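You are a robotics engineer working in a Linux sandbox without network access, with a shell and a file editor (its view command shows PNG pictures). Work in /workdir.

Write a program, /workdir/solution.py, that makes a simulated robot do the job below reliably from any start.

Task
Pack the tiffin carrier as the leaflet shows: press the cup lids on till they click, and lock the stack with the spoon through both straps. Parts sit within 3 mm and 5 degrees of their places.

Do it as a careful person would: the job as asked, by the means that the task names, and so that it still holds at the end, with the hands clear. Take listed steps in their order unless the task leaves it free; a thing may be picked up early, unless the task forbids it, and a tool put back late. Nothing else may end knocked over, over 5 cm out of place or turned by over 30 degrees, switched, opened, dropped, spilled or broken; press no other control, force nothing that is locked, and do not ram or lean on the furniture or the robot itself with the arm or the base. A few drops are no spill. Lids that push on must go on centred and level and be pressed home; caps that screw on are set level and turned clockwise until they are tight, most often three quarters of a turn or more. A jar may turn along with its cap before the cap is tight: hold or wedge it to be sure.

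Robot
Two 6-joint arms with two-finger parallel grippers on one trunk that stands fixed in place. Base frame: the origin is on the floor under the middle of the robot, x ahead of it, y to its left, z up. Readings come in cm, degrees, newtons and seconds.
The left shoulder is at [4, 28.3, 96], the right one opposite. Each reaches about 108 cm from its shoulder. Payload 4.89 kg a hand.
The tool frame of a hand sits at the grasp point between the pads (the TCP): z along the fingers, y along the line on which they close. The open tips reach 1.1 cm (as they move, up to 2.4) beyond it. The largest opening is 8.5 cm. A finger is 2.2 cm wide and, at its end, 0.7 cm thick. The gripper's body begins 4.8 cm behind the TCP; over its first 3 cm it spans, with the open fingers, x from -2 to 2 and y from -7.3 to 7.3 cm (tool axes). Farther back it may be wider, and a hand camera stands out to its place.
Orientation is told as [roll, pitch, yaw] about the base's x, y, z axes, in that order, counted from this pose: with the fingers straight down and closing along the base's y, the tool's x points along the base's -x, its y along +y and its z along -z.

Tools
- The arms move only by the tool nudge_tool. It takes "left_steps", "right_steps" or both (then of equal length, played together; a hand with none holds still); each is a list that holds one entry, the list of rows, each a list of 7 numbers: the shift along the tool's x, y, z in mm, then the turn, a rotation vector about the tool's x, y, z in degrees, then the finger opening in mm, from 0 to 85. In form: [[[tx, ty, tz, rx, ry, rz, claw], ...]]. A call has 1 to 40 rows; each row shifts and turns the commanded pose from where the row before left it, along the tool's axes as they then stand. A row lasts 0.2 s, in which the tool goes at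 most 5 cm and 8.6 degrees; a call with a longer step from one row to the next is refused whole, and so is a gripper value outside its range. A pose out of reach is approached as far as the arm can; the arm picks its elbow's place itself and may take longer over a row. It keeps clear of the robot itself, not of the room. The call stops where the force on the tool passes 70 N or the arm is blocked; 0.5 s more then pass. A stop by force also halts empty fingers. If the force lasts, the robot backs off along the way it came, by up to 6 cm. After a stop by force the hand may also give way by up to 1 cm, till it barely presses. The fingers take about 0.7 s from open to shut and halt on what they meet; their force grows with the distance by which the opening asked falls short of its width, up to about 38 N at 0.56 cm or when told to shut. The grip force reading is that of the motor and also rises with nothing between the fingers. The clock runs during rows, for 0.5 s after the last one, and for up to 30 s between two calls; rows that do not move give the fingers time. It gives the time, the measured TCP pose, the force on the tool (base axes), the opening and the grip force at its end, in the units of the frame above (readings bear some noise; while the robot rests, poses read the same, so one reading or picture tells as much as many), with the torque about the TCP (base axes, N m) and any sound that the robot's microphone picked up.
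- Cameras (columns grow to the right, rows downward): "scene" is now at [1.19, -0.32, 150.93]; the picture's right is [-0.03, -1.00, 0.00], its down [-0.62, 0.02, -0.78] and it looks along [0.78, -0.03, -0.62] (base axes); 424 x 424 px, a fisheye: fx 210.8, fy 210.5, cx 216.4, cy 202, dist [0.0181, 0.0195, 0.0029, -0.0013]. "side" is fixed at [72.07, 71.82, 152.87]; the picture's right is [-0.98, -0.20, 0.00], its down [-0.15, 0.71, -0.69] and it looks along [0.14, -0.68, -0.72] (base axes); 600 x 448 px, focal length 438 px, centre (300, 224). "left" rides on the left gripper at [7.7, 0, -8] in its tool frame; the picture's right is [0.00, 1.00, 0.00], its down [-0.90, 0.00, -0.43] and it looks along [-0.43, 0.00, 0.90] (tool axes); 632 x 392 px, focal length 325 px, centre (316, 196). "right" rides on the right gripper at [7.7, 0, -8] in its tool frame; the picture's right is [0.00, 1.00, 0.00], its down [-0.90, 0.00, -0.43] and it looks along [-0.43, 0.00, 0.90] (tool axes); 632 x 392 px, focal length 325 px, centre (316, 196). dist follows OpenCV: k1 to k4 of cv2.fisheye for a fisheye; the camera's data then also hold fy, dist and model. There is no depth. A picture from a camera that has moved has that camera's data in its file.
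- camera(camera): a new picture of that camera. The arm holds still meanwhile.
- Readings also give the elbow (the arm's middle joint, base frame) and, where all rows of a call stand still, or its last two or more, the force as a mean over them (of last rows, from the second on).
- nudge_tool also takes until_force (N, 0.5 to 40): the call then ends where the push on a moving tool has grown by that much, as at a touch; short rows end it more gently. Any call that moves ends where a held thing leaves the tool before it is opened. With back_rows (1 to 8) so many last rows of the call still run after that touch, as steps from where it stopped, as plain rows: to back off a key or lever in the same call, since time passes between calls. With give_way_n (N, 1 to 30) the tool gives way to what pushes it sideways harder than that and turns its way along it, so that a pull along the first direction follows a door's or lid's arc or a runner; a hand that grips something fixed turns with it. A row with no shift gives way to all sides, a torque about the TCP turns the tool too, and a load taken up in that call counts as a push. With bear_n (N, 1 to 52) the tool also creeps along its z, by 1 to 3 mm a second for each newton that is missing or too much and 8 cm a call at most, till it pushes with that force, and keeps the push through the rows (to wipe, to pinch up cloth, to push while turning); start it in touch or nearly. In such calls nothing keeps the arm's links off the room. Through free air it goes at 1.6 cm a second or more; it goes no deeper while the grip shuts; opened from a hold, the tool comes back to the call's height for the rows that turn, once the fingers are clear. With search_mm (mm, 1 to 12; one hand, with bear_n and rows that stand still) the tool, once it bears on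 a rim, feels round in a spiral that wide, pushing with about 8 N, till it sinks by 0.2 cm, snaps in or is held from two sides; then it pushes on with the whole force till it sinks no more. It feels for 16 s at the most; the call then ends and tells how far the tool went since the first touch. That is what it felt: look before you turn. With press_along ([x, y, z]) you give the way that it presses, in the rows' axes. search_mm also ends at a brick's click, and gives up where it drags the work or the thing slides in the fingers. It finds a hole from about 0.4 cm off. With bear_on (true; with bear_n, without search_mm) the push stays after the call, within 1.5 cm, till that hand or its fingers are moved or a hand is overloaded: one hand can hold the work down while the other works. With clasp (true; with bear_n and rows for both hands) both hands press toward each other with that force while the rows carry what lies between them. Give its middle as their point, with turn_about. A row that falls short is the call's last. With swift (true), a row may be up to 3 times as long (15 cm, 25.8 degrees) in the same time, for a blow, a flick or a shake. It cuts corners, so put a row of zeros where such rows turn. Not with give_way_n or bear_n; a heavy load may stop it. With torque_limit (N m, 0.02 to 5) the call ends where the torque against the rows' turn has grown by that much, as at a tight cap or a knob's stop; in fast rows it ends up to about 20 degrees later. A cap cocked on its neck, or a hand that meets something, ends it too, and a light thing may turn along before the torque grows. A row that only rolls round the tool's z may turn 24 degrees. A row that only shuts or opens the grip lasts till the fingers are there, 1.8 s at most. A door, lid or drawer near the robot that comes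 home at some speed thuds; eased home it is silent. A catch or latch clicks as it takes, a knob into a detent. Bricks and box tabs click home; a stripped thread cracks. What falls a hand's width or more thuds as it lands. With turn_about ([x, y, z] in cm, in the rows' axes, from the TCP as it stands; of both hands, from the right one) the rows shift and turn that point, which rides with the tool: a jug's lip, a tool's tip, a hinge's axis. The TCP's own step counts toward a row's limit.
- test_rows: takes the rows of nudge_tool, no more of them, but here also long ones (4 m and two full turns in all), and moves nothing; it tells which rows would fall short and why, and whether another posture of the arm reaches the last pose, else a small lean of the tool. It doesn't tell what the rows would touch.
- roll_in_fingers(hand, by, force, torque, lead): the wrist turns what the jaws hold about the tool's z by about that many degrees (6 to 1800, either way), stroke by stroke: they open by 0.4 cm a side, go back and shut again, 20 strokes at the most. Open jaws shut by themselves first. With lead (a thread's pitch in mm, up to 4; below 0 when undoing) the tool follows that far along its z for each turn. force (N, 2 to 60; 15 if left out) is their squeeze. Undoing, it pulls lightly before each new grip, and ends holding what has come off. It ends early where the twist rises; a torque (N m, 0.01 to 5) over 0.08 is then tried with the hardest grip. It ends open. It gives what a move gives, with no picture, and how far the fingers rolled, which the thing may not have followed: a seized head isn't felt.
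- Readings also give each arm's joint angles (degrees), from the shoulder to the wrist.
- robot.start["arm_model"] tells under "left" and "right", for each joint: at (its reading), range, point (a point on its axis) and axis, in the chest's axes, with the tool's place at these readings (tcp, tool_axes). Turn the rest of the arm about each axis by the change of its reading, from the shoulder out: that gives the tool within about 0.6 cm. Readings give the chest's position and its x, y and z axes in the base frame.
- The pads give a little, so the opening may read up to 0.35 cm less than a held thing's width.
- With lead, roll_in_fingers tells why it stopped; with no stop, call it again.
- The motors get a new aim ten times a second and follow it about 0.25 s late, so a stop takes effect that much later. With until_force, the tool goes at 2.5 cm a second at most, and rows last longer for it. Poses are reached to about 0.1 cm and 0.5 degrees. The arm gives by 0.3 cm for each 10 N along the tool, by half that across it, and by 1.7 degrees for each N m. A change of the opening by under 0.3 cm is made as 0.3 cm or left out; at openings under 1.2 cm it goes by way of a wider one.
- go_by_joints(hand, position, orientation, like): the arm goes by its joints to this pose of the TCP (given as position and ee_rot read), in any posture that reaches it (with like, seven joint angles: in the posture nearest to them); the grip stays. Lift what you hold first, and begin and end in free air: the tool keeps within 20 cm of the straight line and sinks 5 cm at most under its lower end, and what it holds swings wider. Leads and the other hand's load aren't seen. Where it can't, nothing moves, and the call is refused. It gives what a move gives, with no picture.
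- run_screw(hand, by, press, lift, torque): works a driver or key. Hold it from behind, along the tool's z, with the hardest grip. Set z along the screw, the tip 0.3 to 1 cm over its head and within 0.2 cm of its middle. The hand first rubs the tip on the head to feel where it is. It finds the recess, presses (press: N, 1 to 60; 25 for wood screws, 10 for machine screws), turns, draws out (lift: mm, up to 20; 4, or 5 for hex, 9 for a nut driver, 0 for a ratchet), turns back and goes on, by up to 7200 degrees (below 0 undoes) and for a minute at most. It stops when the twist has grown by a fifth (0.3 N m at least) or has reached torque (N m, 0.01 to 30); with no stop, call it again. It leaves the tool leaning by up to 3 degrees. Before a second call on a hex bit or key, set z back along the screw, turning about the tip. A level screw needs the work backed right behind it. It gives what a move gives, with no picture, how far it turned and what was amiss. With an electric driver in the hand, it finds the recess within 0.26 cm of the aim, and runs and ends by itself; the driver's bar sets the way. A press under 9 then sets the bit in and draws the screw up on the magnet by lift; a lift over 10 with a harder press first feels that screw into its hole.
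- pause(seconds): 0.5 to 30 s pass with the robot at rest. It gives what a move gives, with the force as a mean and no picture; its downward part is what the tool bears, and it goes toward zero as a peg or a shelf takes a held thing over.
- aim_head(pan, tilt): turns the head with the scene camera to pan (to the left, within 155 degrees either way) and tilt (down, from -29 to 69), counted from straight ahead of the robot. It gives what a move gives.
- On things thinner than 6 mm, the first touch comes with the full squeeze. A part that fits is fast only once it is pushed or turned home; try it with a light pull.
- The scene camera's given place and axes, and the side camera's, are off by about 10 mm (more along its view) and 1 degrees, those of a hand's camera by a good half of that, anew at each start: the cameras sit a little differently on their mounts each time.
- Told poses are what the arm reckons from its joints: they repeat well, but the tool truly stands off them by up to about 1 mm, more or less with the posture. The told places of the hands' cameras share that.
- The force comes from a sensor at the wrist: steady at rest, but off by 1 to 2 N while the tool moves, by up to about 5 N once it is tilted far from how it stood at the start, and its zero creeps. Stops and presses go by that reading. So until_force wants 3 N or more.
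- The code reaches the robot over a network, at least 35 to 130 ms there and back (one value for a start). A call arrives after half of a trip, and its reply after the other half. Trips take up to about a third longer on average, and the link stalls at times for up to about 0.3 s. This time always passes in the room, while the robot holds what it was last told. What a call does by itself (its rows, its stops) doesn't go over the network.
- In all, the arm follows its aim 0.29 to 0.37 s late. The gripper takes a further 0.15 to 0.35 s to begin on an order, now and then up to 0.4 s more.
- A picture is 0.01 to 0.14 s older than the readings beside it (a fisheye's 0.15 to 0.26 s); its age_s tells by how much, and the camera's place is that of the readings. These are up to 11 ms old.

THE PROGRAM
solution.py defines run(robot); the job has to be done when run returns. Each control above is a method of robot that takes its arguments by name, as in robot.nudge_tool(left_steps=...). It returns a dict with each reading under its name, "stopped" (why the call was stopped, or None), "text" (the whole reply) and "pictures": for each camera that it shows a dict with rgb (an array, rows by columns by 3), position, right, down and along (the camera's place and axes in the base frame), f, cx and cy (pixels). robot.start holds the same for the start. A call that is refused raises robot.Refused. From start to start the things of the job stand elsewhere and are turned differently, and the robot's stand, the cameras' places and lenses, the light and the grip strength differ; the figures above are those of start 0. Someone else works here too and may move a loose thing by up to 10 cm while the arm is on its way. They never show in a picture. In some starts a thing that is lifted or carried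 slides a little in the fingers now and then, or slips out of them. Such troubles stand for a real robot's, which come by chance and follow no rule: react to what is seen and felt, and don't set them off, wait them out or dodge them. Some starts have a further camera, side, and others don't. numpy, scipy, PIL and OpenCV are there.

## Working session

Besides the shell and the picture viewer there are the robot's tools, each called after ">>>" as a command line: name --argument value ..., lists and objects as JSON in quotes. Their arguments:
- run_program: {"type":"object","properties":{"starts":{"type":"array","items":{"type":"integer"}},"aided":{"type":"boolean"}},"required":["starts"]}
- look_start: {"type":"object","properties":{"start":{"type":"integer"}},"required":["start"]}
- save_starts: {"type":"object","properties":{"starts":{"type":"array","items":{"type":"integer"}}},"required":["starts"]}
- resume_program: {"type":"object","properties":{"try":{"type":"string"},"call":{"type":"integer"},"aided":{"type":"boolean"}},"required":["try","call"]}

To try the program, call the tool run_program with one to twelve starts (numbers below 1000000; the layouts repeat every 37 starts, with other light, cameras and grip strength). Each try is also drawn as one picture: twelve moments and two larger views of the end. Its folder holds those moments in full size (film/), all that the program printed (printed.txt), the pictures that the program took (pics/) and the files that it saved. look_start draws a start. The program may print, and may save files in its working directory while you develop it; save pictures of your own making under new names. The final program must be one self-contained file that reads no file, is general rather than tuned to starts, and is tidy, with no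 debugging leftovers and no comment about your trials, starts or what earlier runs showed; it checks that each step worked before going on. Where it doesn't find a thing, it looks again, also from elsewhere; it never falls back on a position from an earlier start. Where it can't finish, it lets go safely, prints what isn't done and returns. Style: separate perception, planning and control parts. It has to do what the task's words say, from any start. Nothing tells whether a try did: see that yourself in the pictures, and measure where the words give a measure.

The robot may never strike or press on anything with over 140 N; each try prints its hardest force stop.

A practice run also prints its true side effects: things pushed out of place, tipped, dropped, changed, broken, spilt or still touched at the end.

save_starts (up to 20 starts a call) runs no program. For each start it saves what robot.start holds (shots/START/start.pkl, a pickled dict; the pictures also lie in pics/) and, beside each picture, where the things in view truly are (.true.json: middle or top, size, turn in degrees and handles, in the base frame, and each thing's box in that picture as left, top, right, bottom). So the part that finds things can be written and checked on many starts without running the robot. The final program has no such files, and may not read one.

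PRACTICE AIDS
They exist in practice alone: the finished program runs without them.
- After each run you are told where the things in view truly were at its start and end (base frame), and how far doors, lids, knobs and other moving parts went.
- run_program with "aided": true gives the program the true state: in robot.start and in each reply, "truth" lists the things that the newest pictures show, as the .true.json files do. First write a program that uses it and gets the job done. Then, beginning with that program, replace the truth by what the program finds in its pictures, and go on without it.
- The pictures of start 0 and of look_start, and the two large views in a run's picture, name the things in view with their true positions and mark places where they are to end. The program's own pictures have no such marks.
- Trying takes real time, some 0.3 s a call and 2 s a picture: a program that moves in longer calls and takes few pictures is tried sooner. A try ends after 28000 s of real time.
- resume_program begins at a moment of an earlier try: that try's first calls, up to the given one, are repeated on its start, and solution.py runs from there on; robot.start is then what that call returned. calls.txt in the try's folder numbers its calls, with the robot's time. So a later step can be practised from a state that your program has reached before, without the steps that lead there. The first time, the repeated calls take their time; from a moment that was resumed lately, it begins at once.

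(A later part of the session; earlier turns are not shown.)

View /workdir/pics/m2.png

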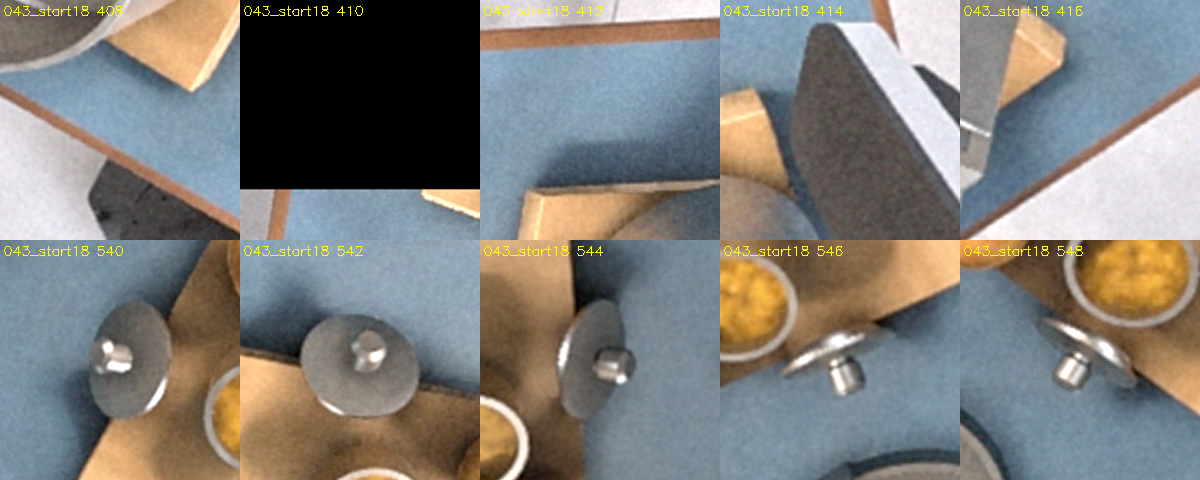

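```bash
cd /workdir; wc -l src/*; cat build.sh; cat src/p2_models.py
```

```text
  119 src/p1_geometry.py
  366 src/p2_models.py
  479 src/p3_perception.py
  453 src/p4_planning.py
  168 src/p5_control.py
  483 src/p6_job.py
 2068 total
#!/bin/bash
cd /workdir; cat src/p[1-6]*.py > solution.py; for f in "$@"; do cat dev/$f.py >> solution.py; done; python3 -c "import ast;ast.parse(open('solution.py').read())"


# ======================================================================================
# Models: the parts and the robot
# ======================================================================================

TABLE_HEIGHT = 74.0
BOARD_SIZE, BOARD_THICKNESS, BOARD_SPACING = 31.0, 1.6, 61.0
BOWL, TIP = 8.55, -10.75  # along the spoon: the middle of its bowl, and the end of its stem
SKIN = 0.04  # solids are this much smaller when they hide things, so that their own edges show


@dataclass
class Ring:
    """A solid of revolution between two radii and two heights."""
    inner: float
    outer: float
    low: float
    high: float
    frame: np.ndarray = field(default_factory=pose)

    def hides(self, eye, points):
        start = apply(inverse(self.frame), eye)
        ray = (points - eye) @ self.frame[:3, :3]
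        ends = (np.array([[self.low + SKIN], [self.high - SKIN]]) - start[2]) / (ray[:, 2] + 1e-9)
        enter, leave = np.maximum(ends.min(0), 0), np.minimum(ends.max(0), 1)
        nearest = np.clip(-(ray[:, :2] @ start[:2]) / (norm(ray[:, :2]) ** 2 + 1e-9), enter, leave)
        radius = norm(start[:2] + np.array([nearest, enter, leave])[..., None] * ray[:, :2])
        outside_bore = radius[1:].max(0) > self.inner + SKIN
        return (enter < leave) & (radius[0] < self.outer - SKIN) & outside_bore

    def surface(self):
        rims = [(self.outer, z) for z in steps(self.low, self.high, 0.7)]
        rims += [(r, self.high) for r in steps(self.inner, self.outer, 0.7)[:-1]]
        circles = [r * heading(steps(0, 360, 25 / max(r, 0.3))) + z * UP for r, z in rims]
        return apply(self.frame, np.vstack(circles))

    def distance(self, points):
        local = apply(inverse(self.frame), points)
        radius, height = norm(local[:, :2]), local[:, 2]
        sideways = np.maximum(radius - self.outer, (self.inner or -np.inf) - radius)
        return signed_length(np.column_stack([sideways, np.maximum(self.low - height, height - self.high)]))


@dataclass
class Box:
    low: tuple
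    high: tuple
    frame: np.ndarray = field(default_factory=pose)

    def hides(self, eye, points):
        start = apply(inverse(self.frame), eye)
        ray = (points - eye) @ self.frame[:3, :3]
        ends = (np.add([[self.low], [self.high]], [[[SKIN]], [[-SKIN]]]) - start) / (ray + 1e-9)
        return np.maximum(ends.min(0).max(1), 0) < np.minimum(ends.max(0).min(1), 1)

    def surface(self):
        points = grid(*(steps(a, b, 0.7) for a, b in zip(self.low, self.high)))
        return apply(self.frame, points.reshape(-1, 3))

    def distance(self, points):
        local = apply(inverse(self.frame), points)
        return signed_length(np.maximum(self.low - local, local - self.high))


def signed_length(excess):
    """Distance from a box, given how far beyond its faces a point is; below 0 inside."""
    return norm(np.maximum(excess, 0)) + np.minimum(excess.max(-1), 0)


def steps(first, last, longest):
    return np.linspace(first, last, int(np.ceil(abs(last - first) / longest - 1e-9)) + 1)


# An edge is an array of samples: a point, the edge's direction there, and a radius. Where the
# radius isn't zero, the edge is the outline of a round body with the point on its axis.

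def edge(points, directions, radius=0.0):
    directions = np.broadcast_to(unit(directions), points.shape)
    return np.column_stack([points, directions, np.full(len(points), radius)])


def circle(radius, height, count=None):
    count = count or int(16 + 7 * radius)
    angles = np.arange(count) * 360 / count
    return edge(radius * heading(angles) + height * UP, heading(angles + 90))


def line(start, end, spacing=0.5, radius=0.0):
    start, run = np.array(start, float), np.subtract(end, start)
    count = max(1, round(norm(run) / spacing))
    return edge(start + np.outer((np.arange(count) + 0.5) / count, run), run, radius)


def polyline(corners, spacing=0.5):
    return np.vstack([line(a, b, spacing) for a, b in zip(corners, corners[1:])])


def rectangle(x0, x1, y0, y1, z, spacing=0.5):
    return polyline([(x0, y0, z), (x1, y0, z), (x1, y1, z), (x0, y1, z), (x0, y0, z)], spacing)


def outline(start, end, radius, spacing=0.5):
    return np.vstack([line(start, end, spacing, radius), line(end, start, spacing, radius)])


def bead(radius, height, thickness):
    """Both outlines of a rolled rim."""
    core = circle(radius, height)
    return np.vstack([edge(core[:, :3], sign * core[:, 3:6], thickness) for sign in (-1, 1)])


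def moved(T, samples):
    return np.column_stack([apply(T, samples[:, :3]), samples[:, 3:6] @ T[:3, :3].T, samples[:, 6]])


class Shape:
    """A kind of part. Its origin lies under its middle, level with its foot."""

    def __init__(self, name, edges, solids, period=0, leans=(), rests=(0, BOARD_THICKNESS),
                 patch=None, food=False, doubts=(), least_score=0.35, kind=None):
        self.name, self.edges, self.solids = name, np.vstack(edges), solids
        self.kind = kind or self  # the upright shape, if this is one that has fallen over
        self.period = period  # turn about z after which it looks the same; 0 if it is round
        self.leans = leans  # tilts at which it rests when it hangs over a board's edge
        self.rests = rests  # heights over the table at which it may lie level
        self.patch, self.food = patch, food  # a circle on its top, and whether that shows food or steel
        self.doubts = doubts  # moves that hardly change how it looks from afar
        self.least_score = least_score  # that a find must have to be believed
        self.surface = np.vstack([solid.surface() for solid in solids])
        self.height = self.surface[:, 2].max()
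        self.radius = norm(self.surface[:, :2]).max()
        self.size = np.hypot(self.radius, self.height / 2)


def tin_shape(name, height, floor):
    """An open tin with a rounded rim; floor is the radius and height of what is seen inside it."""
    edges = [bead(5.96, height - 0.14, 0.15), circle(*floor), circle(6.08, 0.5),
             outline(0.5 * UP, (height - 0.3) * UP, 6.08)]
    return Shape(name, edges, [Ring(5.8, 6.1, 0.5, height - 0.14), Ring(5.9, 6.02, 0.5, height),
                                Ring(0, 5.8, 0, floor[1])],
                 leans=[15], patch=circle(3, floor[1]), food=floor[1] > 1, least_score=0.45)


def cup_shape():
    edges = [circle(2.35, 3), circle(2.04, 3), circle(2.35, 0), outline(0 * UP, 3 * UP, 2.35)]
    return Shape("cup", edges, [Ring(2.04, 2.35, 0, 3), Ring(0, 2.04, 0, 1.8)], leans=[25, 38],
                 patch=circle(0.8, 1.9), food=True, least_score=0.42)


def lid_shape():
    edges = [circle(2.46, 0.7), circle(0.48, 2.2, 12),
             outline(1.0 * UP, 2.0 * UP, 0.7, 0.3), circle(0.7, 1.95, 12)]
    solids = [Ring(0, 1.9, 0, 0.5), Ring(0, 2.45, 0.5, 0.72), Ring(0, 0.7, 0.72, 1.97),
              Ring(0, 0.5, 1.9, 2.2)]
    return Shape("lid", edges, solids, leans=[25, 38, 51], patch=circle(1.7, 0.75), least_score=0.42)


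def divider_shape():
    edges, solids = [circle(0.6, 3.6, 12), outline(2 * UP, 3.6 * UP, 0.63, 0.4)], [Ring(0, 0.63, 0, 3.6)]
    for angle, y in itertools.product((90, 210, 330), (-0.12, 0.12)):
        side = polyline([(0.7, y, 2), (5.65, y, 2), (5.65, y, 0), (0.7, y, 0)])
        edges.append(moved(turned(UP, angle), side))
    solids += [Box((0, -0.12, 0), (5.65, 0.12, 2), turned(UP, angle)) for angle in (90, 210, 330)]
    return Shape("divider", edges, solids, period=120, leans=[20], least_score=0.4)


def dumpling_shape():
    edges = [edge(np.tile(1.8 * UP, (40, 1)), heading(np.arange(40) * 9.0), 2.0)]
    solids = [Ring(0, 0.7, 0, 3.6), Ring(0, 1.5, 0.65, 2.95), Ring(0, 1.85, 1.3, 2.3)]
    return Shape("dumpling", edges, solids, patch=circle(0.7, 3.6), food=True)


def frame_shape():
    edges = [circle(6.27, 0.95), circle(5.82, 0.95), circle(6.25, 0)]
    solids = [Ring(0, 6.25, 0, 0.4), Ring(5.82, 6.25, 0, 0.95)]
    for sign in (-1, 1):
        for x in (6.25 * sign, 6.55 * sign):
            edges.append(polyline([(x, -1, 1), (x, -1, 17.9), (x, -0.55, 18.5), (x, 0.55, 18.5),
                                   (x, 1, 17.9), (x, 1, 1)], 0.7))
        solids.append(Box((6.4 * sign - 0.15, -1, 0), (6.4 * sign + 0.15, 1, 18.5)))
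    return Shape("frame", edges, solids, period=180, rests=[0],
                 doubts=[turned(UP, angle) for angle in range(0, 180, 4)], least_score=0.42)


def handle_shape():
    along_x = pose([0, 0, 4.7]) @ turned(Y, 90)
    edges = [rectangle(-7.4, 7.4, -1.7, 1.7, 0.3), outline((-3, 0, 4.7), (3, 0, 4.7), 0.8),
             *(rectangle(x - 0.22, x + 0.22, -1.15, 1.15, 0.3) for x in (-6.4, 6.4))]
    solids = [Box((-7.4, -1.7, 0), (7.4, 1.7, 0.3)), Ring(0, 0.8, -3, 3, along_x)]
    return Shape("handle", edges, solids, period=180, rests=(0, 1.6, 2.4), least_score=0.5)


def spoon_shape(name, least_score):
    angles = np.linspace(-150, 150, 24)
    rims = [edge(heading(angles) * half_axes + [BOWL, 0, 0.3], heading(angles + 90) * half_axes)
            for half_axes in ([2.2, 1.6, 0], [2.085, 1.485, 0])]
    stem = polyline([(6.4, -0.5, 0.3), (-9.55, -0.5, 0.3), (TIP, -0.15, 0.3), (TIP, 0.15, 0.3),
                     (-9.55, 0.5, 0.3), (6.4, 0.5, 0.3)])
    solids = [Box((TIP, -0.5, 0), (6.4, 0.5, 0.3)), Ring(0, 1.6, 0, 0.3, pose(BOWL * X))]
    return Shape(name, [stem, *rims], solids, period=360, rests=(0.3, 1.9, 2.8), least_score=least_score,
                 doubts=[level_pose(shift * X, yaw) for shift in steps(-6, 6, 0.5) for yaw in (0, 180)])


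def board_shape(depth, width):
    x, y = depth / 2, width / 2
    board = Shape("board", [rectangle(-x, x, -y, y, BOARD_THICKNESS, 1.0)],
                  [Box((-x, -y, 1.5), (x, y, BOARD_THICKNESS))], period=180, rests=[0],
                  doubts=[pose(shift * way) for shift in steps(-3, 3, 0.4) for way in (X, Y)])
    board.surface = rectangle(-x, x, -y, y, BOARD_THICKNESS)[:, :3]
    return board


def leaflet_shape():
    """A wall just in front of the leaflet, which leans back from behind the boards."""
    lean = turned(Y, 28)
    leaflet = Shape("leaflet", [np.zeros((0, 7))], [Box((0, -30, 0), (0.3, 30, 33), lean)])
    leaflet.surface = apply(lean, grid([0.0], steps(-30, 30, 1.5), steps(0, 33, 1.5)).reshape(-1, 3))
    return leaflet


def joined(name, base, top, seat, **options):
    """The shape of base with top fixed to it at the pose seat."""
    solids = [replace(solid, frame=seat @ solid.frame) for solid in top.solids]
    return Shape(name, [base.edges, moved(seat, top.edges)], [*base.solids, *solids], **options)


def resting(shape, T):
    """T, shifted so that the shape stands centred on the origin with its lowest point there."""
    points = apply(T, shape.surface)
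    low, high = points.min(0), points.max(0)
    return shifted(T, -np.append((low + high)[:2] / 2, low[2]))


def fallen(name, kind, tilt, edges, **options):
    """The shape of a part that has tipped over by this angle, and then shows these edges."""
    T = resting(kind, turned(Y, tilt))
    solids = [replace(solid, frame=T @ solid.frame) for solid in kind.solids]
    return Shape(name, [moved(T, np.vstack(edges))], solids, kind=kind, least_score=0.45, **options)


FRAME, CUP, LID, DIVIDER = frame_shape(), cup_shape(), lid_shape(), divider_shape()
DUMPLING, HANDLE = dumpling_shape(), handle_shape()
SPOON, THREADED_SPOON = spoon_shape("spoon", 0.58), spoon_shape("threaded spoon", 0.45)
DEEP_TIN = tin_shape("deep tin", 6.0, (5.7, 0.45))
BREAD_TIN = tin_shape("flatbread tin", 3.6, (5.56, 1.1))
COVER = tin_shape("cover", 2.0, (5.7, 0.45))
LID_SEAT = pose(2.55 * UP)
CLOSED_CUP = joined("closed cup", CUP, LID, LID_SEAT)
CUP_EDGES = [circle(2.35, 3), circle(2.04, 3), circle(2.04, 1.8), circle(2.35, 0.2), circle(2.15, 0),
             outline(0.2 * UP, 3 * UP, 2.35)]
LYING_CUP = fallen("lying cup", CUP, 90, CUP_EDGES, period=360)
UPTURNED_CUP = fallen("upturned cup", CUP, 180, CUP_EDGES, leans=[25], patch=circle(0.8, 3.1))
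UPTURNED_LID = fallen("upturned lid", LID, 180, [circle(2.46, 0.5), circle(1.8, 0)], leans=[20, 37, 55])
FALLEN = [LYING_CUP, UPTURNED_CUP, UPTURNED_LID]
BOARDS, LEAFLET = (board_shape(32.4, 30), board_shape(30, 30)), leaflet_shape()


@dataclass(eq=False)
class Part:
    shape: Shape
    pose: np.ndarray
    score: float = 0.0  # how well the pictures bore this pose out, from 0 to 1
    redness: float = 0.0  # of a cup's relish

    @property
    def place(self):
        return place_of(self.pose)

    @property
    def middle(self):
        return apply(self.pose, self.shape.height / 2 * UP)

    @property
    def surface(self):
        return apply(self.pose, self.shape.surface)

    def hides(self, eye, points):
        back = inverse(self.pose)
        eye, points = apply(back, eye), apply(back, points)
        return np.any([solid.hides(eye, points) for solid in self.shape.solids], axis=0)


# The robot. MOUNT is the pose of a hand's camera in the tool frame.

ARM_BASE = {"left": np.array([6.0, 42.0, 96.0]), "right": np.array([6.0, -42.0, 96.0])}
MOUNT = pose([7.7, 0, -8]) @ turned(Y, -25.486) @ turned(UP, 90)
WIDE_OPEN = 8.5
SHORTEST_REACH, LONGEST_REACH, WIDEST_ROLL, WRIST_RADIUS = 24.0, 79.3, 168, 7.0


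def fingertip(width):
    """How far the fingertips reach beyond the TCP at this opening."""
    return np.sqrt(5.75 ** 2 - (width / 2 - 0.57) ** 2) - 3.3


def finger_boxes(width):
    """Boxes round the finger on the +y side: half its size in x, then its span in y and z."""
    inner, tip, share = width / 2, fingertip(width), width / WIDE_OPEN
    knee_y, knee_z = 6.3 + share, -6.35 - 2.4 * share
    boxes = [(half, inner, inner + thickness, tip - far, tip - near) for half, thickness, near, far in (
        (1.1, 0.73, 0, 3.8), (0.7, 1.28, 0.65, 4.6), (1.25, 1.05, 3.82, 5.8), (1.25, 1.33, 4.1, 5.8),
        (1.2, 2.85, 4.4, 5.8), (1.2, 3.1, 4.7, 5.8))]
    boxes += [(1.6, 0, max(inner + 0.9, 1.6), -8.5, tip - 5.7), (1.95, 0, max(inner, 2.0), -8.5, -5.2)]
    for k in range(3):
        boxes.append((1.25 + 0.05 * k, 0, np.interp(k + 1, (0, 3), (inner + 3.1, knee_y)),
                      knee_z - 1.2, np.interp(k, (0, 3), (tip - 4.9, knee_z + 0.9))))
    return [((-x, y0, z0), (x, y1, z1)) for x, y0, y1, z0, z1 in boxes]


@functools.cache
def hand_boxes(width):
    """Low and high corners of boxes round the +y half of the hand, with its camera and wrist."""
    body = [((-3, 0, -10), (3, 3.8, -5.2)), ((-3.8, 0, -22), (3.8, 2.2, -9)),
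            ((-2.2, 0, -22), (2.2, 3.8, -9)), ((-3.1, 0, -22), (3.1, 3.1, -9)),
            ((6.6, 0, -12), (9.5, 1.5, -8.8)), ((3, 0, -13.2), (7, 1, -10.5)),
            ((-5.5, 0, -12.5), (-3, 1.65, -8.6))]
    return np.moveaxis(np.array(finger_boxes(width) + body, float), 1, 0)


@functools.cache
def hand_corners(width):
    half = np.vstack([grid(*zip(low, high)).reshape(-1, 3) for low, high in zip(*hand_boxes(width))])
    return np.vstack([half, half * [1, -1, 1]])


@dataclass
class Posture:
    reach: float  # from the shoulder to the forearm's end
    roll: float  # of the last joint
    swing: float  # of the first joint
    wrist: np.ndarray  # middles of balls that enclose the wrist and the forearm's end

    @property
    def strain(self):
        """By how much the arm is beyond its limits; below zero while it is within them."""
        return max(SHORTEST_REACH - self.reach, self.reach - LONGEST_REACH, abs(self.roll) - WIDEST_ROLL)


def posture(side, tool):
    """How the arm stands, elbow up, with its tool at this pose."""
    offset = 13.4 if side == "right" else -13.4
    wrist = place_of(tool) - 24.2 * tool[:3, 2]
    outward = wrist - ARM_BASE[side]
    swing = bearing(outward) - np.degrees(np.arcsin(np.clip(offset / norm(outward[:2]), -1, 1)))
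    across = heading(swing + 90)
    link = unit(np.cross(tool[:3, 2], across))
    forearm_end = wrist - 10 * link - offset * across
    roll = np.degrees(np.arctan2(tool[:3, 1] @ link, -tool[:3, 0] @ link))
    balls = np.array([wrist, wrist - 10 * link, forearm_end])
    return Posture(norm(forearm_end - ARM_BASE[side]), roll, swing, balls)


def pad_edges(width):
    """The edges of the pads that the hand's camera sees, and a step to the bright side of each."""
    face, tip = width / 2, fingertip(width)
    near, far, root = face + 0.15, face + 0.68, tip - 3.79
    edges = [(line((1.1, near, root), (1.1, near, tip - 0.5), 0.2), Y),
             (line((1.1, far, root), (1.1, far, tip - 1.3), 0.2), -Y),
             (line((1.1, near + 0.1, root), (1.1, far - 0.1, root), 0.04), UP),
             (line((-1.1, face, root), (-1.1, face, tip - 0.5), 0.2), -X),
             (line((-0.6, face, tip), (0.6, face, tip), 0.08), UP)]
    samples = np.vstack([samples for samples, _ in edges])
    brighter = np.vstack([np.tile(0.1 * way, (len(samples), 1)) for samples, way in edges])
    mirror = np.diag([1.0, -1.0, 1.0, 1.0])
    return np.vstack([samples, moved(mirror, samples)]), np.vstack([brighter, apply(mirror, brighter)])
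```

```bash
cd /workdir; cat src/p3_perception.py
```

```text
# ======================================================================================
# Perception
# ======================================================================================

def told_pose(picture):
    axes = np.array([picture[key] for key in ("right", "down", "along")]).T
    return pose(picture["position"], Rotation.from_matrix(axes).as_matrix())


class Lens:
    """Where a hand's camera sits on the hand."""

    def __init__(self):
        self.told_mount, self.count = MOUNT, 0  # as the robot tells it, averaged over the pictures
        self.correction = np.eye(4)  # from MOUNT to where it truly is

    def note(self, picture, tool):
        self.count += 1
        self.told_mount = between(self.told_mount, inverse(tool) @ told_pose(picture), 1 / self.count)


class View:
    """A picture of a hand's camera, with its edges."""

    def __init__(self, picture, lens, width):
        self.told, self.lens, self.width = told_pose(picture), lens, width
        self.held = None  # the part between the fingers, which hides what is behind it
        self.rgb = np.float32(picture["rgb"])
        self.focal = picture["f"]
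        self.centre = np.array([picture["cx"], picture["cy"]]) - 0.5
        self.gradient = gradient_tensor(self.rgb)
        self.mask_fingers()

    @property
    def tool(self):
        return self.told @ inverse(self.lens.told_mount)

    @property
    def camera(self):
        return self.tool @ MOUNT @ self.lens.correction

    def pixels(self, local):
        return self.centre + self.focal * local[..., :2] / np.maximum(local[..., 2:], 0.5)

    def project(self, points):
        return self.pixels(apply(inverse(self.camera), points))

    def mask_fingers(self):
        free = np.ones(self.rgb.shape[:2], np.uint8)
        for (low, high), sign in itertools.product(finger_boxes(self.width), (-1, 1)):
            corners = np.maximum(grid(*zip(low, high)).reshape(-1, 3), [-9, self.width / 2, -9]) * [1, sign, 1]
            hull = cv2.convexHull(np.int32(self.project(apply(self.tool, corners))))
            cv2.fillConvexPoly(free, hull, 0)
        self.free = cv2.erode(free, np.ones((7, 7), np.uint8), borderValue=0)

    def shows(self, points, blockers=()):
        """Which of the points are in the picture, with nothing in front of them."""
        local = apply(inverse(self.camera), points)
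        seen = (local[:, 2] > 2) & (sample(self.free, self.pixels(local)[None], cv2.INTER_NEAREST)[0] > 0)
        eye = place_of(self.camera)
        sight = unit(points.mean(0) - eye)
        spread = norm(points - points.mean(0)).max()
        for part in blockers:
            if norm(np.cross(part.middle - eye, sight)) < part.shape.size + spread:
                seen &= ~part.hides(eye, points)
        return seen


def sample(image, pixels, interpolation=cv2.INTER_LINEAR):
    return cv2.remap(image, np.float32(pixels), None, interpolation)


def gradient_tensor(rgb):
    """Squared colour gradient (xx, xy, yy), scaled so that 1 is a faint but real edge."""
    smooth = cv2.GaussianBlur(np.sqrt(rgb + 10), (0, 0), 0.8)
    gx, gy = (cv2.Scharr(smooth, cv2.CV_32F, *order) / 32 for order in ((1, 0), (0, 1)))
    tensor = np.stack([(gx * gx).sum(2), (gx * gy).sum(2), (gy * gy).sum(2)], -1)
    grain = np.median(tensor[::3, ::3, 0] + tensor[::3, ::3, 2])
    return tensor / np.float32(6 * grain + (0.008 * smooth.mean()) ** 2)


def edge_points(samples, eye):
    """Where the samples of an edge are when they are seen from the eye."""
    points, directions, radii = samples[:, :3], samples[:, 3:6], samples[:, 6:]
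    towards = eye - points
    towards = towards - directions * (towards * directions).sum(1, keepdims=True)
    sine = np.minimum(radii / (norm(towards)[:, None] + 1e-9), 0.99)
    towards = unit(towards)
    return points + radii * (sine * towards + np.sqrt(1 - sine ** 2) * np.cross(directions, towards))


@dataclass
class Matches:
    """Edge samples, each with the edge in the picture that lies nearest to it."""
    points: np.ndarray
    slopes: np.ndarray  # pixels across the edge for each cm that the point moves
    offsets: np.ndarray  # pixels to the picture's edge
    weights: np.ndarray
    quality: np.ndarray

    def jacobian(self, T):
        """How the offsets shrink with a shift along and a turn about the axes of T."""
        slopes = self.slopes @ T[:3, :3]
        return np.hstack([slopes, np.radians(np.cross(apply(inverse(T), self.points), slopes))])


def match_edges(view, samples, slack):
    """Search across each sample, about as far as slack (cm), for an edge that runs its way."""
    camera = view.camera
    points = edge_points(samples, place_of(camera))
    local = apply(inverse(camera), points)
    scale = view.focal / np.maximum(local[:, 2], 2)
    normals = unit(np.cross(local, samples[:, 3:6] @ camera[:3, :3])[:, :2])
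    spread = np.maximum(slack * scale, 1.0)[:, None]
    reach = int(min(2.5 * spread.max(), 45)) + 2
    across = np.arange(-reach, reach + 1.0)
    tensor = sample(view.gradient, view.pixels(local)[:, None] + across[:, None] * normals[:, None])
    nx, ny = normals[:, :1], normals[:, 1:]
    energy = nx * nx * tensor[..., 0] + 2 * nx * ny * tensor[..., 1] + ny * ny * tensor[..., 2]
    strength = np.sqrt(np.maximum(energy, 0))
    before, here, after = strength[:, :-2], strength[:, 1:-1], strength[:, 2:]
    parallel = np.clip(4 * (energy / (tensor[..., 0] + tensor[..., 2] + 1e-6))[:, 1:-1] - 2.8, 0, 1)
    evidence = (here >= before) * (here > after) * parallel * here ** 2 / (here ** 2 + 1)
    offsets = across[1:-1] + np.clip((after - before) / (4 * here - 2 * before - 2 * after + 1e-6), -1, 1)
    weights = evidence * np.exp(-0.5 * (offsets / spread) ** 2)
    offsets = (weights * offsets).sum(1) / (weights.sum(1) + 1e-9)
    quality = weights.max(1)
    depthwise = -(normals * local[:, :2]).sum(1) / np.maximum(local[:, 2], 2)
    slopes = scale[:, None] * np.column_stack([normals, depthwise]) @ camera[:3, :3].T
    return Matches(points, slopes, offsets, quality / (4 * spread[:, 0] ** 2), quality)


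def visible_samples(part, view, others=()):
    """Which samples of a part's edges the view shows."""
    samples = moved(part.pose, part.shape.edges)
    eye = place_of(view.camera)
    points = edge_points(samples, eye)
    end_on = norm(np.cross(unit(points - eye), samples[:, 3:6])) < 0.25
    return view.shows(points, [part, *others, *filter(None, [view.held])]) & ~end_on


def leeway(shape, across=2.0, height=2.0, tilt=20.0, yaw=20.0):
    """How far a fit may stray from its first guess, along and about the part's own axes."""
    roll = 0.01 if shape in (THREADED_SPOON, LYING_CUP) else tilt
    return np.array([across, across, height, roll, tilt, yaw if shape.period else 0.01])


def fit(part, views, freedom, others=(), slack=0.4, pivot=np.eye(4)):
    """The part at the pose near its present one that best suits the edges in the views.

    The freedom counts along and about the axes of pivot, a pose in the part's own frame.
    """
    part = replace(part)
    guess, stiffness = part.pose @ pivot, np.diag(np.asarray(freedom, float) ** -2)
    schedule = np.geomspace(slack, 0.06, 4 + int(2 * np.log2(slack / 0.06)))
    for round_, spread in enumerate(schedule):
        if round_ in (0, len(schedule) // 2):
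            seen = [(view, visible_samples(part, view, others)) for view in views]
            seen = [(view, chosen) for view, chosen in seen if chosen.sum() >= 8]
        samples, here = moved(part.pose, part.shape.edges), part.pose @ pivot
        matches = [match_edges(view, samples[chosen], spread) for view, chosen in seen]
        normal, pull = stiffness.copy(), stiffness @ step_of(inverse(here) @ guess)
        for match in matches:
            J = match.jacobian(here)
            weighted = J.T * match.weights * max(1.0, spread / 0.1) ** 2
            normal += weighted @ J
            pull += weighted @ match.offsets
        part.pose = nudged(here, np.linalg.solve(normal, pull)) @ inverse(pivot)
    count = sum(len(match.quality) for match in matches)
    part.score = sum(match.quality.sum() for match in matches) / (count + 10)
    return part


def distance_between(a, b):
    """The farthest that a point of one pose of a part is from the same point of another."""
    return norm(a.surface - b.surface).max()


def settled(part, heights):
    """The part laid level at one of these heights, if it lies nearly so; else None."""
    levels = [replace(part, pose=shifted(aligned(part.pose, UP), (z - part.place[2]) * UP)) for z in heights]
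    return next((level for level in levels if distance_between(level, part) < 0.45), None)


def seen_in_hand(held, view):
    """The held part as the view shows it. It may have swung between the pads, or slid down."""
    pads = pose((fingertip(view.width) - 0.5) * UP)

    def tried(freedom, swing=0.0, slide=0.0):
        in_tool = pads @ pose(slide * UP) @ turned(Y, swing) @ inverse(pads) @ held.pose
        return fit(replace(held, pose=view.tool @ in_tool), [view], freedom,
                   slack=0.3, pivot=inverse(in_tool) @ pads)

    unmoved = replace(held, pose=view.tool @ held.pose)
    if held.shape is DUMPLING:  # too round to be measured from one side
        return unmoved
    slim = held.shape is SPOON  # so that a small swing or slide can't be told from none
    steady, loose = tried([0.3, 0.1, 0.001, 0.01, 0.01, 3.0]), [0.4, 0.1, 0.001 if slim else 0.4, 2.0, 5.0, 3.0]
    slid = tried(loose)
    if slid.score < 0.45:
        slides = (0, 0.6, 1.2) if slid.score < 0.3 and not slim else (0,)
        others = [tried(loose, swing, slide) for slide in slides for swing in range(-30, 31, 6)]
        slid = max([slid, *others], key=lambda part: part.score + 0.1 * (part is slid))
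    if distance_between(slid, steady) > (1.1 if slim else 0.3) and slid.score > max(steady.score + 0.08, 0.4):
        return slid
    return steady if steady.score > 0.3 else unmoved


def pad_matches(view, slack):
    return match_edges(view, moved(view.tool, pad_edges(view.width)[0]), slack)


def calibrate_by_pads(views):
    """Find the camera's place on the hand from the pads, which stand still in all its views."""
    brightness = np.mean([np.log(view.rgb.sum(2) + 10) for view in views], axis=0)
    samples, brighter = (array[::3] for array in pad_edges(views[0].width))
    sides = [apply(inverse(MOUNT), samples[:, :3] + sign * brighter) for sign in (1, -1)]
    shifts = grid(*[steps(-2.0, 2.0, 0.08)] * 2, steps(-4.0, 4.0, 0.1)).reshape(-1, 3)
    contrast = []
    for some in np.array_split(shifts, 16):
        light, dark = (sample(brightness, views[0].pixels(side - some[:, None])) for side in sides)
        contrast.append((np.clip(light - dark, -0.4, 0.4) * (np.minimum(light, dark) > 0)).mean(1))
    views[0].lens.correction = pose(shifts[np.concatenate(contrast).argmax()])
    calibrate(views, [], slack=0.12)


def calibrate_by_board(views, board):
    """Swing the lens round the pads till the views agree best on the edges in the board's plane."""
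    def agreement(correction):
        lens.correction = correction
        seen = np.array([sample(image, view.project(cells)) for image, view in zip(edges, views)])
        return (seen.sum(0) ** 2 - (seen ** 2).sum(0)).mean()

    lens, cells = views[0].lens, apply(board.pose, grid(*[steps(-19, 19, 0.35)] * 2, [BOARD_THICKNESS])[:, :, 0])
    strengths = [view.free * np.minimum(view.gradient[..., 0] + view.gradient[..., 2], 6) for view in views]
    edges = [cv2.GaussianBlur(image, (0, 0), 1.5) - cv2.GaussianBlur(image, (0, 0), 6) for image in strengths]
    pads = pose(apply(inverse(MOUNT @ lens.correction), np.zeros(3)))
    swings = grid(*[steps(-2.4, 2.4, 0.3)] * 2, [0]).reshape(-1, 3)
    lens.correction = max([lens.correction @ pads @ pose(axes=rotation(swing)) @ inverse(pads) for swing in swings],
                          key=agreement)


def calibrate(views, parts, slack=0.5):
    """Adjust the lens of the views till they agree on the pads and on the parts."""
    lens = views[0].lens
    stiffness = np.diag(np.repeat([1.0, 0.7 if parts else 0.01], 3) ** -2)
    for spread in np.geomspace(slack, 0.06, 9):
        parts = [fit(part, views, leeway(part.shape), slack=spread) for part in parts]
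        normal, pull = stiffness.copy(), stiffness @ step_of(lens.correction)
        for view in views:
            match = pad_matches(view, min(spread, 0.1))
            J = match.jacobian(view.camera)
            weighted = J.T * match.quality / (2 * len(views))
            normal += weighted @ J
            pull += weighted @ match.offsets
        for part in parts:
            joint, joint_pull = np.diag([*np.zeros(6), *leeway(part.shape) ** -2]), np.zeros(12)
            for view in views:
                chosen = visible_samples(part, view)
                if chosen.sum() >= 8:
                    match = match_edges(view, moved(part.pose, part.shape.edges[chosen]), spread)
                    J = np.hstack([match.jacobian(view.camera), match.jacobian(part.pose)])
                    joint += J.T * match.weights @ J
                    joint_pull += J.T * match.weights @ match.offsets
            coupling = joint[:6, 6:] @ np.linalg.inv(joint[6:, 6:])
            normal += joint[:6, :6] - coupling @ joint[6:, :6]
            pull += joint_pull[:6] - coupling @ joint_pull[6:]
        lens.correction = nudged(lens.correction, -np.linalg.solve(normal, pull))
        for view in views:
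            view.mask_fingers()


class EdgeVolume:
    """The edges of several views, traced back into a block of space over the table."""

    CELL = 0.3

    def __init__(self, views, centre, half_size, height):
        self.count = int(half_size / self.CELL)
        self.origin = centre @ pose([-self.count * self.CELL, -self.count * self.CELL, 0])
        side, levels = 2 * self.count + 1, int(height / self.CELL) + 2
        total = np.zeros((levels, side, side, 7), np.float32)
        for view in views:
            forms = self.edge_forms(view, 0.25 * view.focal / norm(place_of(view.camera) - place_of(centre)))
            to_camera = inverse(view.camera) @ self.origin
            pinhole = np.array([[view.focal, 0, view.centre[0]], [0, view.focal, view.centre[1]], [0, 0, 1]])
            for level in range(levels):
                cells = np.column_stack([to_camera[:3, 1] * self.CELL, to_camera[:3, 0] * self.CELL,
                                         apply(to_camera, level * self.CELL * UP)])
                total[level] += cv2.warpPerspective(forms, pinhole @ cells, (side, side),
                                                    flags=cv2.INTER_NEAREST | cv2.WARP_INVERSE_MAP)
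        forms = total[..., :6] / np.maximum(total[..., 6:], min(3, len(views)))
        self.forms = np.ascontiguousarray(np.moveaxis(forms, -1, 1))

    def edge_forms(self, view, blur):
        """For each pixel, a quadratic form that is high for a direction along the edge seen there."""
        xx, xy, yy = np.moveaxis(view.gradient, -1, 0)
        energy, angle = np.hypot(xx - yy, 2 * xy), np.arctan2(2 * xy, xx - yy) / 2
        size = 100 * np.sqrt(np.minimum(energy, 9e4))
        thin = cv2.Canny(np.int16(size * np.cos(angle)), np.int16(size * np.sin(angle)), 40, 40, L2gradient=True)
        v, u = np.nonzero(thin * view.free)
        rays = np.column_stack([(np.column_stack([u, v]) - view.centre) / view.focal, np.ones(len(u))])
        across = unit(np.cross(rays, heading(np.degrees(angle[v, u]) + 90)))
        along = unit(np.cross(across, rays))
        axes = view.camera[:3, :3].T @ self.origin[:3, :3]
        strength = 2.5 * blur * energy[v, u] / (energy[v, u] + 1)
        forms = np.zeros((*thin.shape, 7), np.float32)
        forms[v, u, :6] = strength[:, None] * (self.products(along @ axes) - self.products(across @ axes))
        forms = cv2.GaussianBlur(forms, (0, 0), blur)
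        forms[..., 6] = view.free
        return forms

    @staticmethod
    def products(v):
        return v[:, [0, 1, 2, 0, 0, 1]] * v[:, [0, 1, 2, 1, 2, 2]] * [1, 1, 1, 2 ** 0.5, 2 ** 0.5, 2 ** 0.5]

    def sweep(self, shape, stance):
        """How well the shape's top edges match at each cell, if it stands like this over the cell."""
        samples, eye = moved(stance, shape.edges), 1000 * UP
        points = edge_points(samples, eye)
        cells = np.round(points / self.CELL).astype(int)
        usable = ~Part(shape, stance).hides(eye, points) & (abs(samples[:, 5]) < 0.8)
        chosen = np.nonzero(usable & (cells[:, 2] >= 0) & (cells[:, 2] < len(self.forms)))[0]
        chosen = chosen[::len(chosen) // 40 + 1]
        side = 2 * self.count + 1
        score = np.zeros((side, side), np.float32)
        for (i, j, level), factors in zip(cells[chosen], self.products(samples[chosen, 3:6])):
            target = score[max(0, -i):side - max(0, i), max(0, -j):side - max(0, j)]
            for form, factor in zip(self.forms[level], np.float32(factors / len(chosen))):
                if abs(factor) > 0.003:
                    target += factor * form[max(0, i):side + min(0, i), max(0, j):side + min(0, j)]
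        return score

    def guesses(self, shape, stances, count, known):
        """The most likely poses of the shape, each at a different spot and none on a known part."""
        scores = np.array([self.sweep(shape, stance) for stance in stances])
        best, found = scores.max(0), []
        for part in known:
            plan = apply(inverse(self.origin) @ part.pose, part.shape.surface)[:, 1::-1] / self.CELL
            cv2.fillConvexPoly(best, cv2.convexHull(np.int32(plan)), -1.0)
        for _ in range(count):
            i, j = np.unravel_index(best.argmax(), best.shape)
            cv2.circle(best, (int(j), int(i)), int(1.2 / self.CELL), -1.0, -1)
            stance = stances[scores[:, i, j].argmax()]
            found.append(self.origin @ shifted(stance, self.CELL * np.array([i, j, 0])))
        return found


def stances_of(shape):
    """The ways in which the shape may lie level, and those in which it may hang over an edge."""
    yaws = np.arange(0, shape.period, 50 / shape.radius) if shape.period else [0]
    level = [level_pose(height * UP, yaw) for height in shape.rests for yaw in yaws]
    leaning = []
    for lean, way, yaw in itertools.product(shape.leans, range(0, 360, 45), yaws):
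        T = turned(heading(way), lean) @ turned(UP, yaw)
        leaning.append(shifted(T, -apply(T, shape.surface)[:, 2].min() * UP))
    return level, leaning


def overlap(a, b):
    """The share of the smaller part's plan that the other part covers."""
    plans = [set(map(tuple, np.round(part.surface[:, :2]))) for part in (a, b)]
    return len(plans[0] & plans[1]) / min(map(len, plans))


def patch_colour(part, views):
    """The colour of the part's top, or None if no view shows it."""
    points = apply(part.pose, part.shape.patch[:, :3])
    colours = np.vstack([sample(view.rgb, view.project(points)[None])[0][view.shows(points, [part])]
                         for view in views])
    return np.median(colours, axis=0) + 4 if len(colours) else None


def looks_right(part, views):
    """Food must be coloured and steel must be grey."""
    if part.shape.patch is None:
        return True
    colour = patch_colour(part, views)
    if colour is None:
        return False
    saturation = np.log(colour.max() / colour.min())
    return saturation > 0.5 if part.shape.food else saturation < 0.5


def refined(shape, guess, views, known):
    """The part that a rough guess leads to."""
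    def support(T):
        return sum(match_edges(view, moved(T, shape.edges), 0.3).quality.sum() for view in views)

    part = Part(shape, guess)
    if shape.doubts:
        part = fit(part, views, leeway(shape, tilt=0.01), known, slack=0.5)
        part.pose = max((part.pose @ doubt for doubt in shape.doubts), key=support)
    ways_round = [part.pose @ turned(UP, yaw) for yaw in ((0, 180) if shape is LYING_CUP else (0,))]
    return max((fit(Part(shape, T), views, leeway(shape), known, slack=0.5) for T in ways_round),
               key=lambda part: part.score)


def find_parts(wanted, views, centre, half_size, known=(), tolerance=0.5, height=9):
    """Look for the wanted shapes within half_size of centre, a pose on the table top.

    The plain cases are taken first. What is missing then is sought in the space that is left,
    also leaning or fallen over.
    """
    volume = EdgeVolume(views, centre, half_size, height)
    found, missing = [], list(wanted)
    for thorough in (False, True):
        candidates = []
        for shape in [*dict.fromkeys(missing), *(shape for shape in FALLEN if thorough and shape.kind in missing)]:
            count = missing.count(shape) + (7 if thorough else 3)
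            least = shape.least_score if thorough else max(shape.least_score, 0.55)
            for stances in filter(None, stances_of(shape)[:1 + thorough]):
                for guess in volume.guesses(shape, stances, count, [*known, *found]):
                    part = refined(shape, guess, views, [*known, *found])
                    hovering = min(abs(part.surface[:, 2].min() - place_of(centre)[2] - np.array([0, *shape.rests])))
                    upright = tilt_of(part.pose) < max(shape.leans, default=0) + 20
                    if part.score > least and hovering < tolerance and upright and looks_right(part, views):
                        candidates.append(part)
        for part in sorted(candidates, key=lambda part: (part.shape is DUMPLING, -part.score)):
            if part.shape.kind in missing and all(overlap(part, other) < 0.3 for other in [*known, *found]):
                found.append(part)
                missing.remove(part.shape.kind)
    for cup in (part for part in found if part.shape is CUP):
        red, green, _ = patch_colour(cup, views)
        cup.redness = np.log(red / green)
    return found


def colours_at(picture, points):
    """What any camera's picture shows at these points, and whether they are in the picture."""
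    local = apply(inverse(told_pose(picture)), points)
    if "dist" in picture:
        radius = norm(local[..., :2]) + 1e-9
        angle = np.arctan2(radius, local[..., 2])
        scale = angle * np.polyval([*picture["dist"][::-1], 1], angle ** 2) / radius
    else:
        scale = 1 / np.maximum(local[..., 2], 1e-3)
    focal = np.array([picture["f"], picture.get("fy", picture["f"])])
    pixels = focal * scale[..., None] * local[..., :2] + [picture["cx"] - 0.5, picture["cy"] - 0.5]
    inside = (pixels >= 0) & (pixels < np.array(picture["rgb"].shape[1::-1]) - 1)
    return sample(np.float32(picture["rgb"]), pixels), inside.all(-1) & (local[..., 2] > 0)


def warmth_at(pictures, points):
    """From -1 for blue to 1 for the colour of wood."""
    total, count = 0.0, 0.0
    for picture in pictures:
        rgb, seen = colours_at(picture, points)
        total += seen * np.clip(2 * np.log((rgb[..., 0] + 8) / (rgb[..., 2] + 8)), -1, 1)
        count += seen
    return np.float32(total / np.maximum(count, 1))


def best_match(pictures, poses, span, pattern):
    """The score and the pose, within span of one of the poses, at which a warmth pattern fits best."""
    spans = [np.arange(-span - size // 2, span + size // 2 + 1) for size in pattern.shape]
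    cells, results = grid(*spans, [0])[:, :, 0], []
    for T in poses:
        scores = cv2.matchTemplate(warmth_at(pictures, apply(T, cells)), np.float32(pattern), cv2.TM_CCORR)
        i, j = np.unravel_index(scores.argmax(), scores.shape)
        results.append((scores.max() / abs(pattern).sum(), T @ pose([i - span, j - span, 0])))
    return max(results, key=lambda result: result[0])


def find_boards(pictures):
    """The two wooden boards, right one first, as parts with a score."""
    x, y = np.moveaxis(abs(grid(np.arange(-19, 20), np.arange(-54, 55))), -1, 0)
    pair = np.where(np.maximum(x, abs(y - BOARD_SPACING / 2)) <= BOARD_SIZE / 2, 1.0, -1.0)
    single = np.where(np.maximum(x, y) <= BOARD_SIZE / 2, 0.6, -1.0)[:, 35:-35]
    ahead = pose([80, 0, TABLE_HEIGHT + BOARD_THICKNESS])
    _, middle = best_match(pictures, [turned(UP, yaw) @ ahead for yaw in range(-90, 91, 3)], 45, pair)
    boards = []
    for shape, offset in zip(BOARDS, (-BOARD_SPACING / 2, BOARD_SPACING / 2)):
        poses = [middle @ level_pose(offset * Y, yaw) for yaw in range(-12, 13)]
        score, top = best_match(pictures, poses, 7, single)
        boards.append(Part(shape, shifted(top, -BOARD_THICKNESS * UP), score))
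    return boards
```

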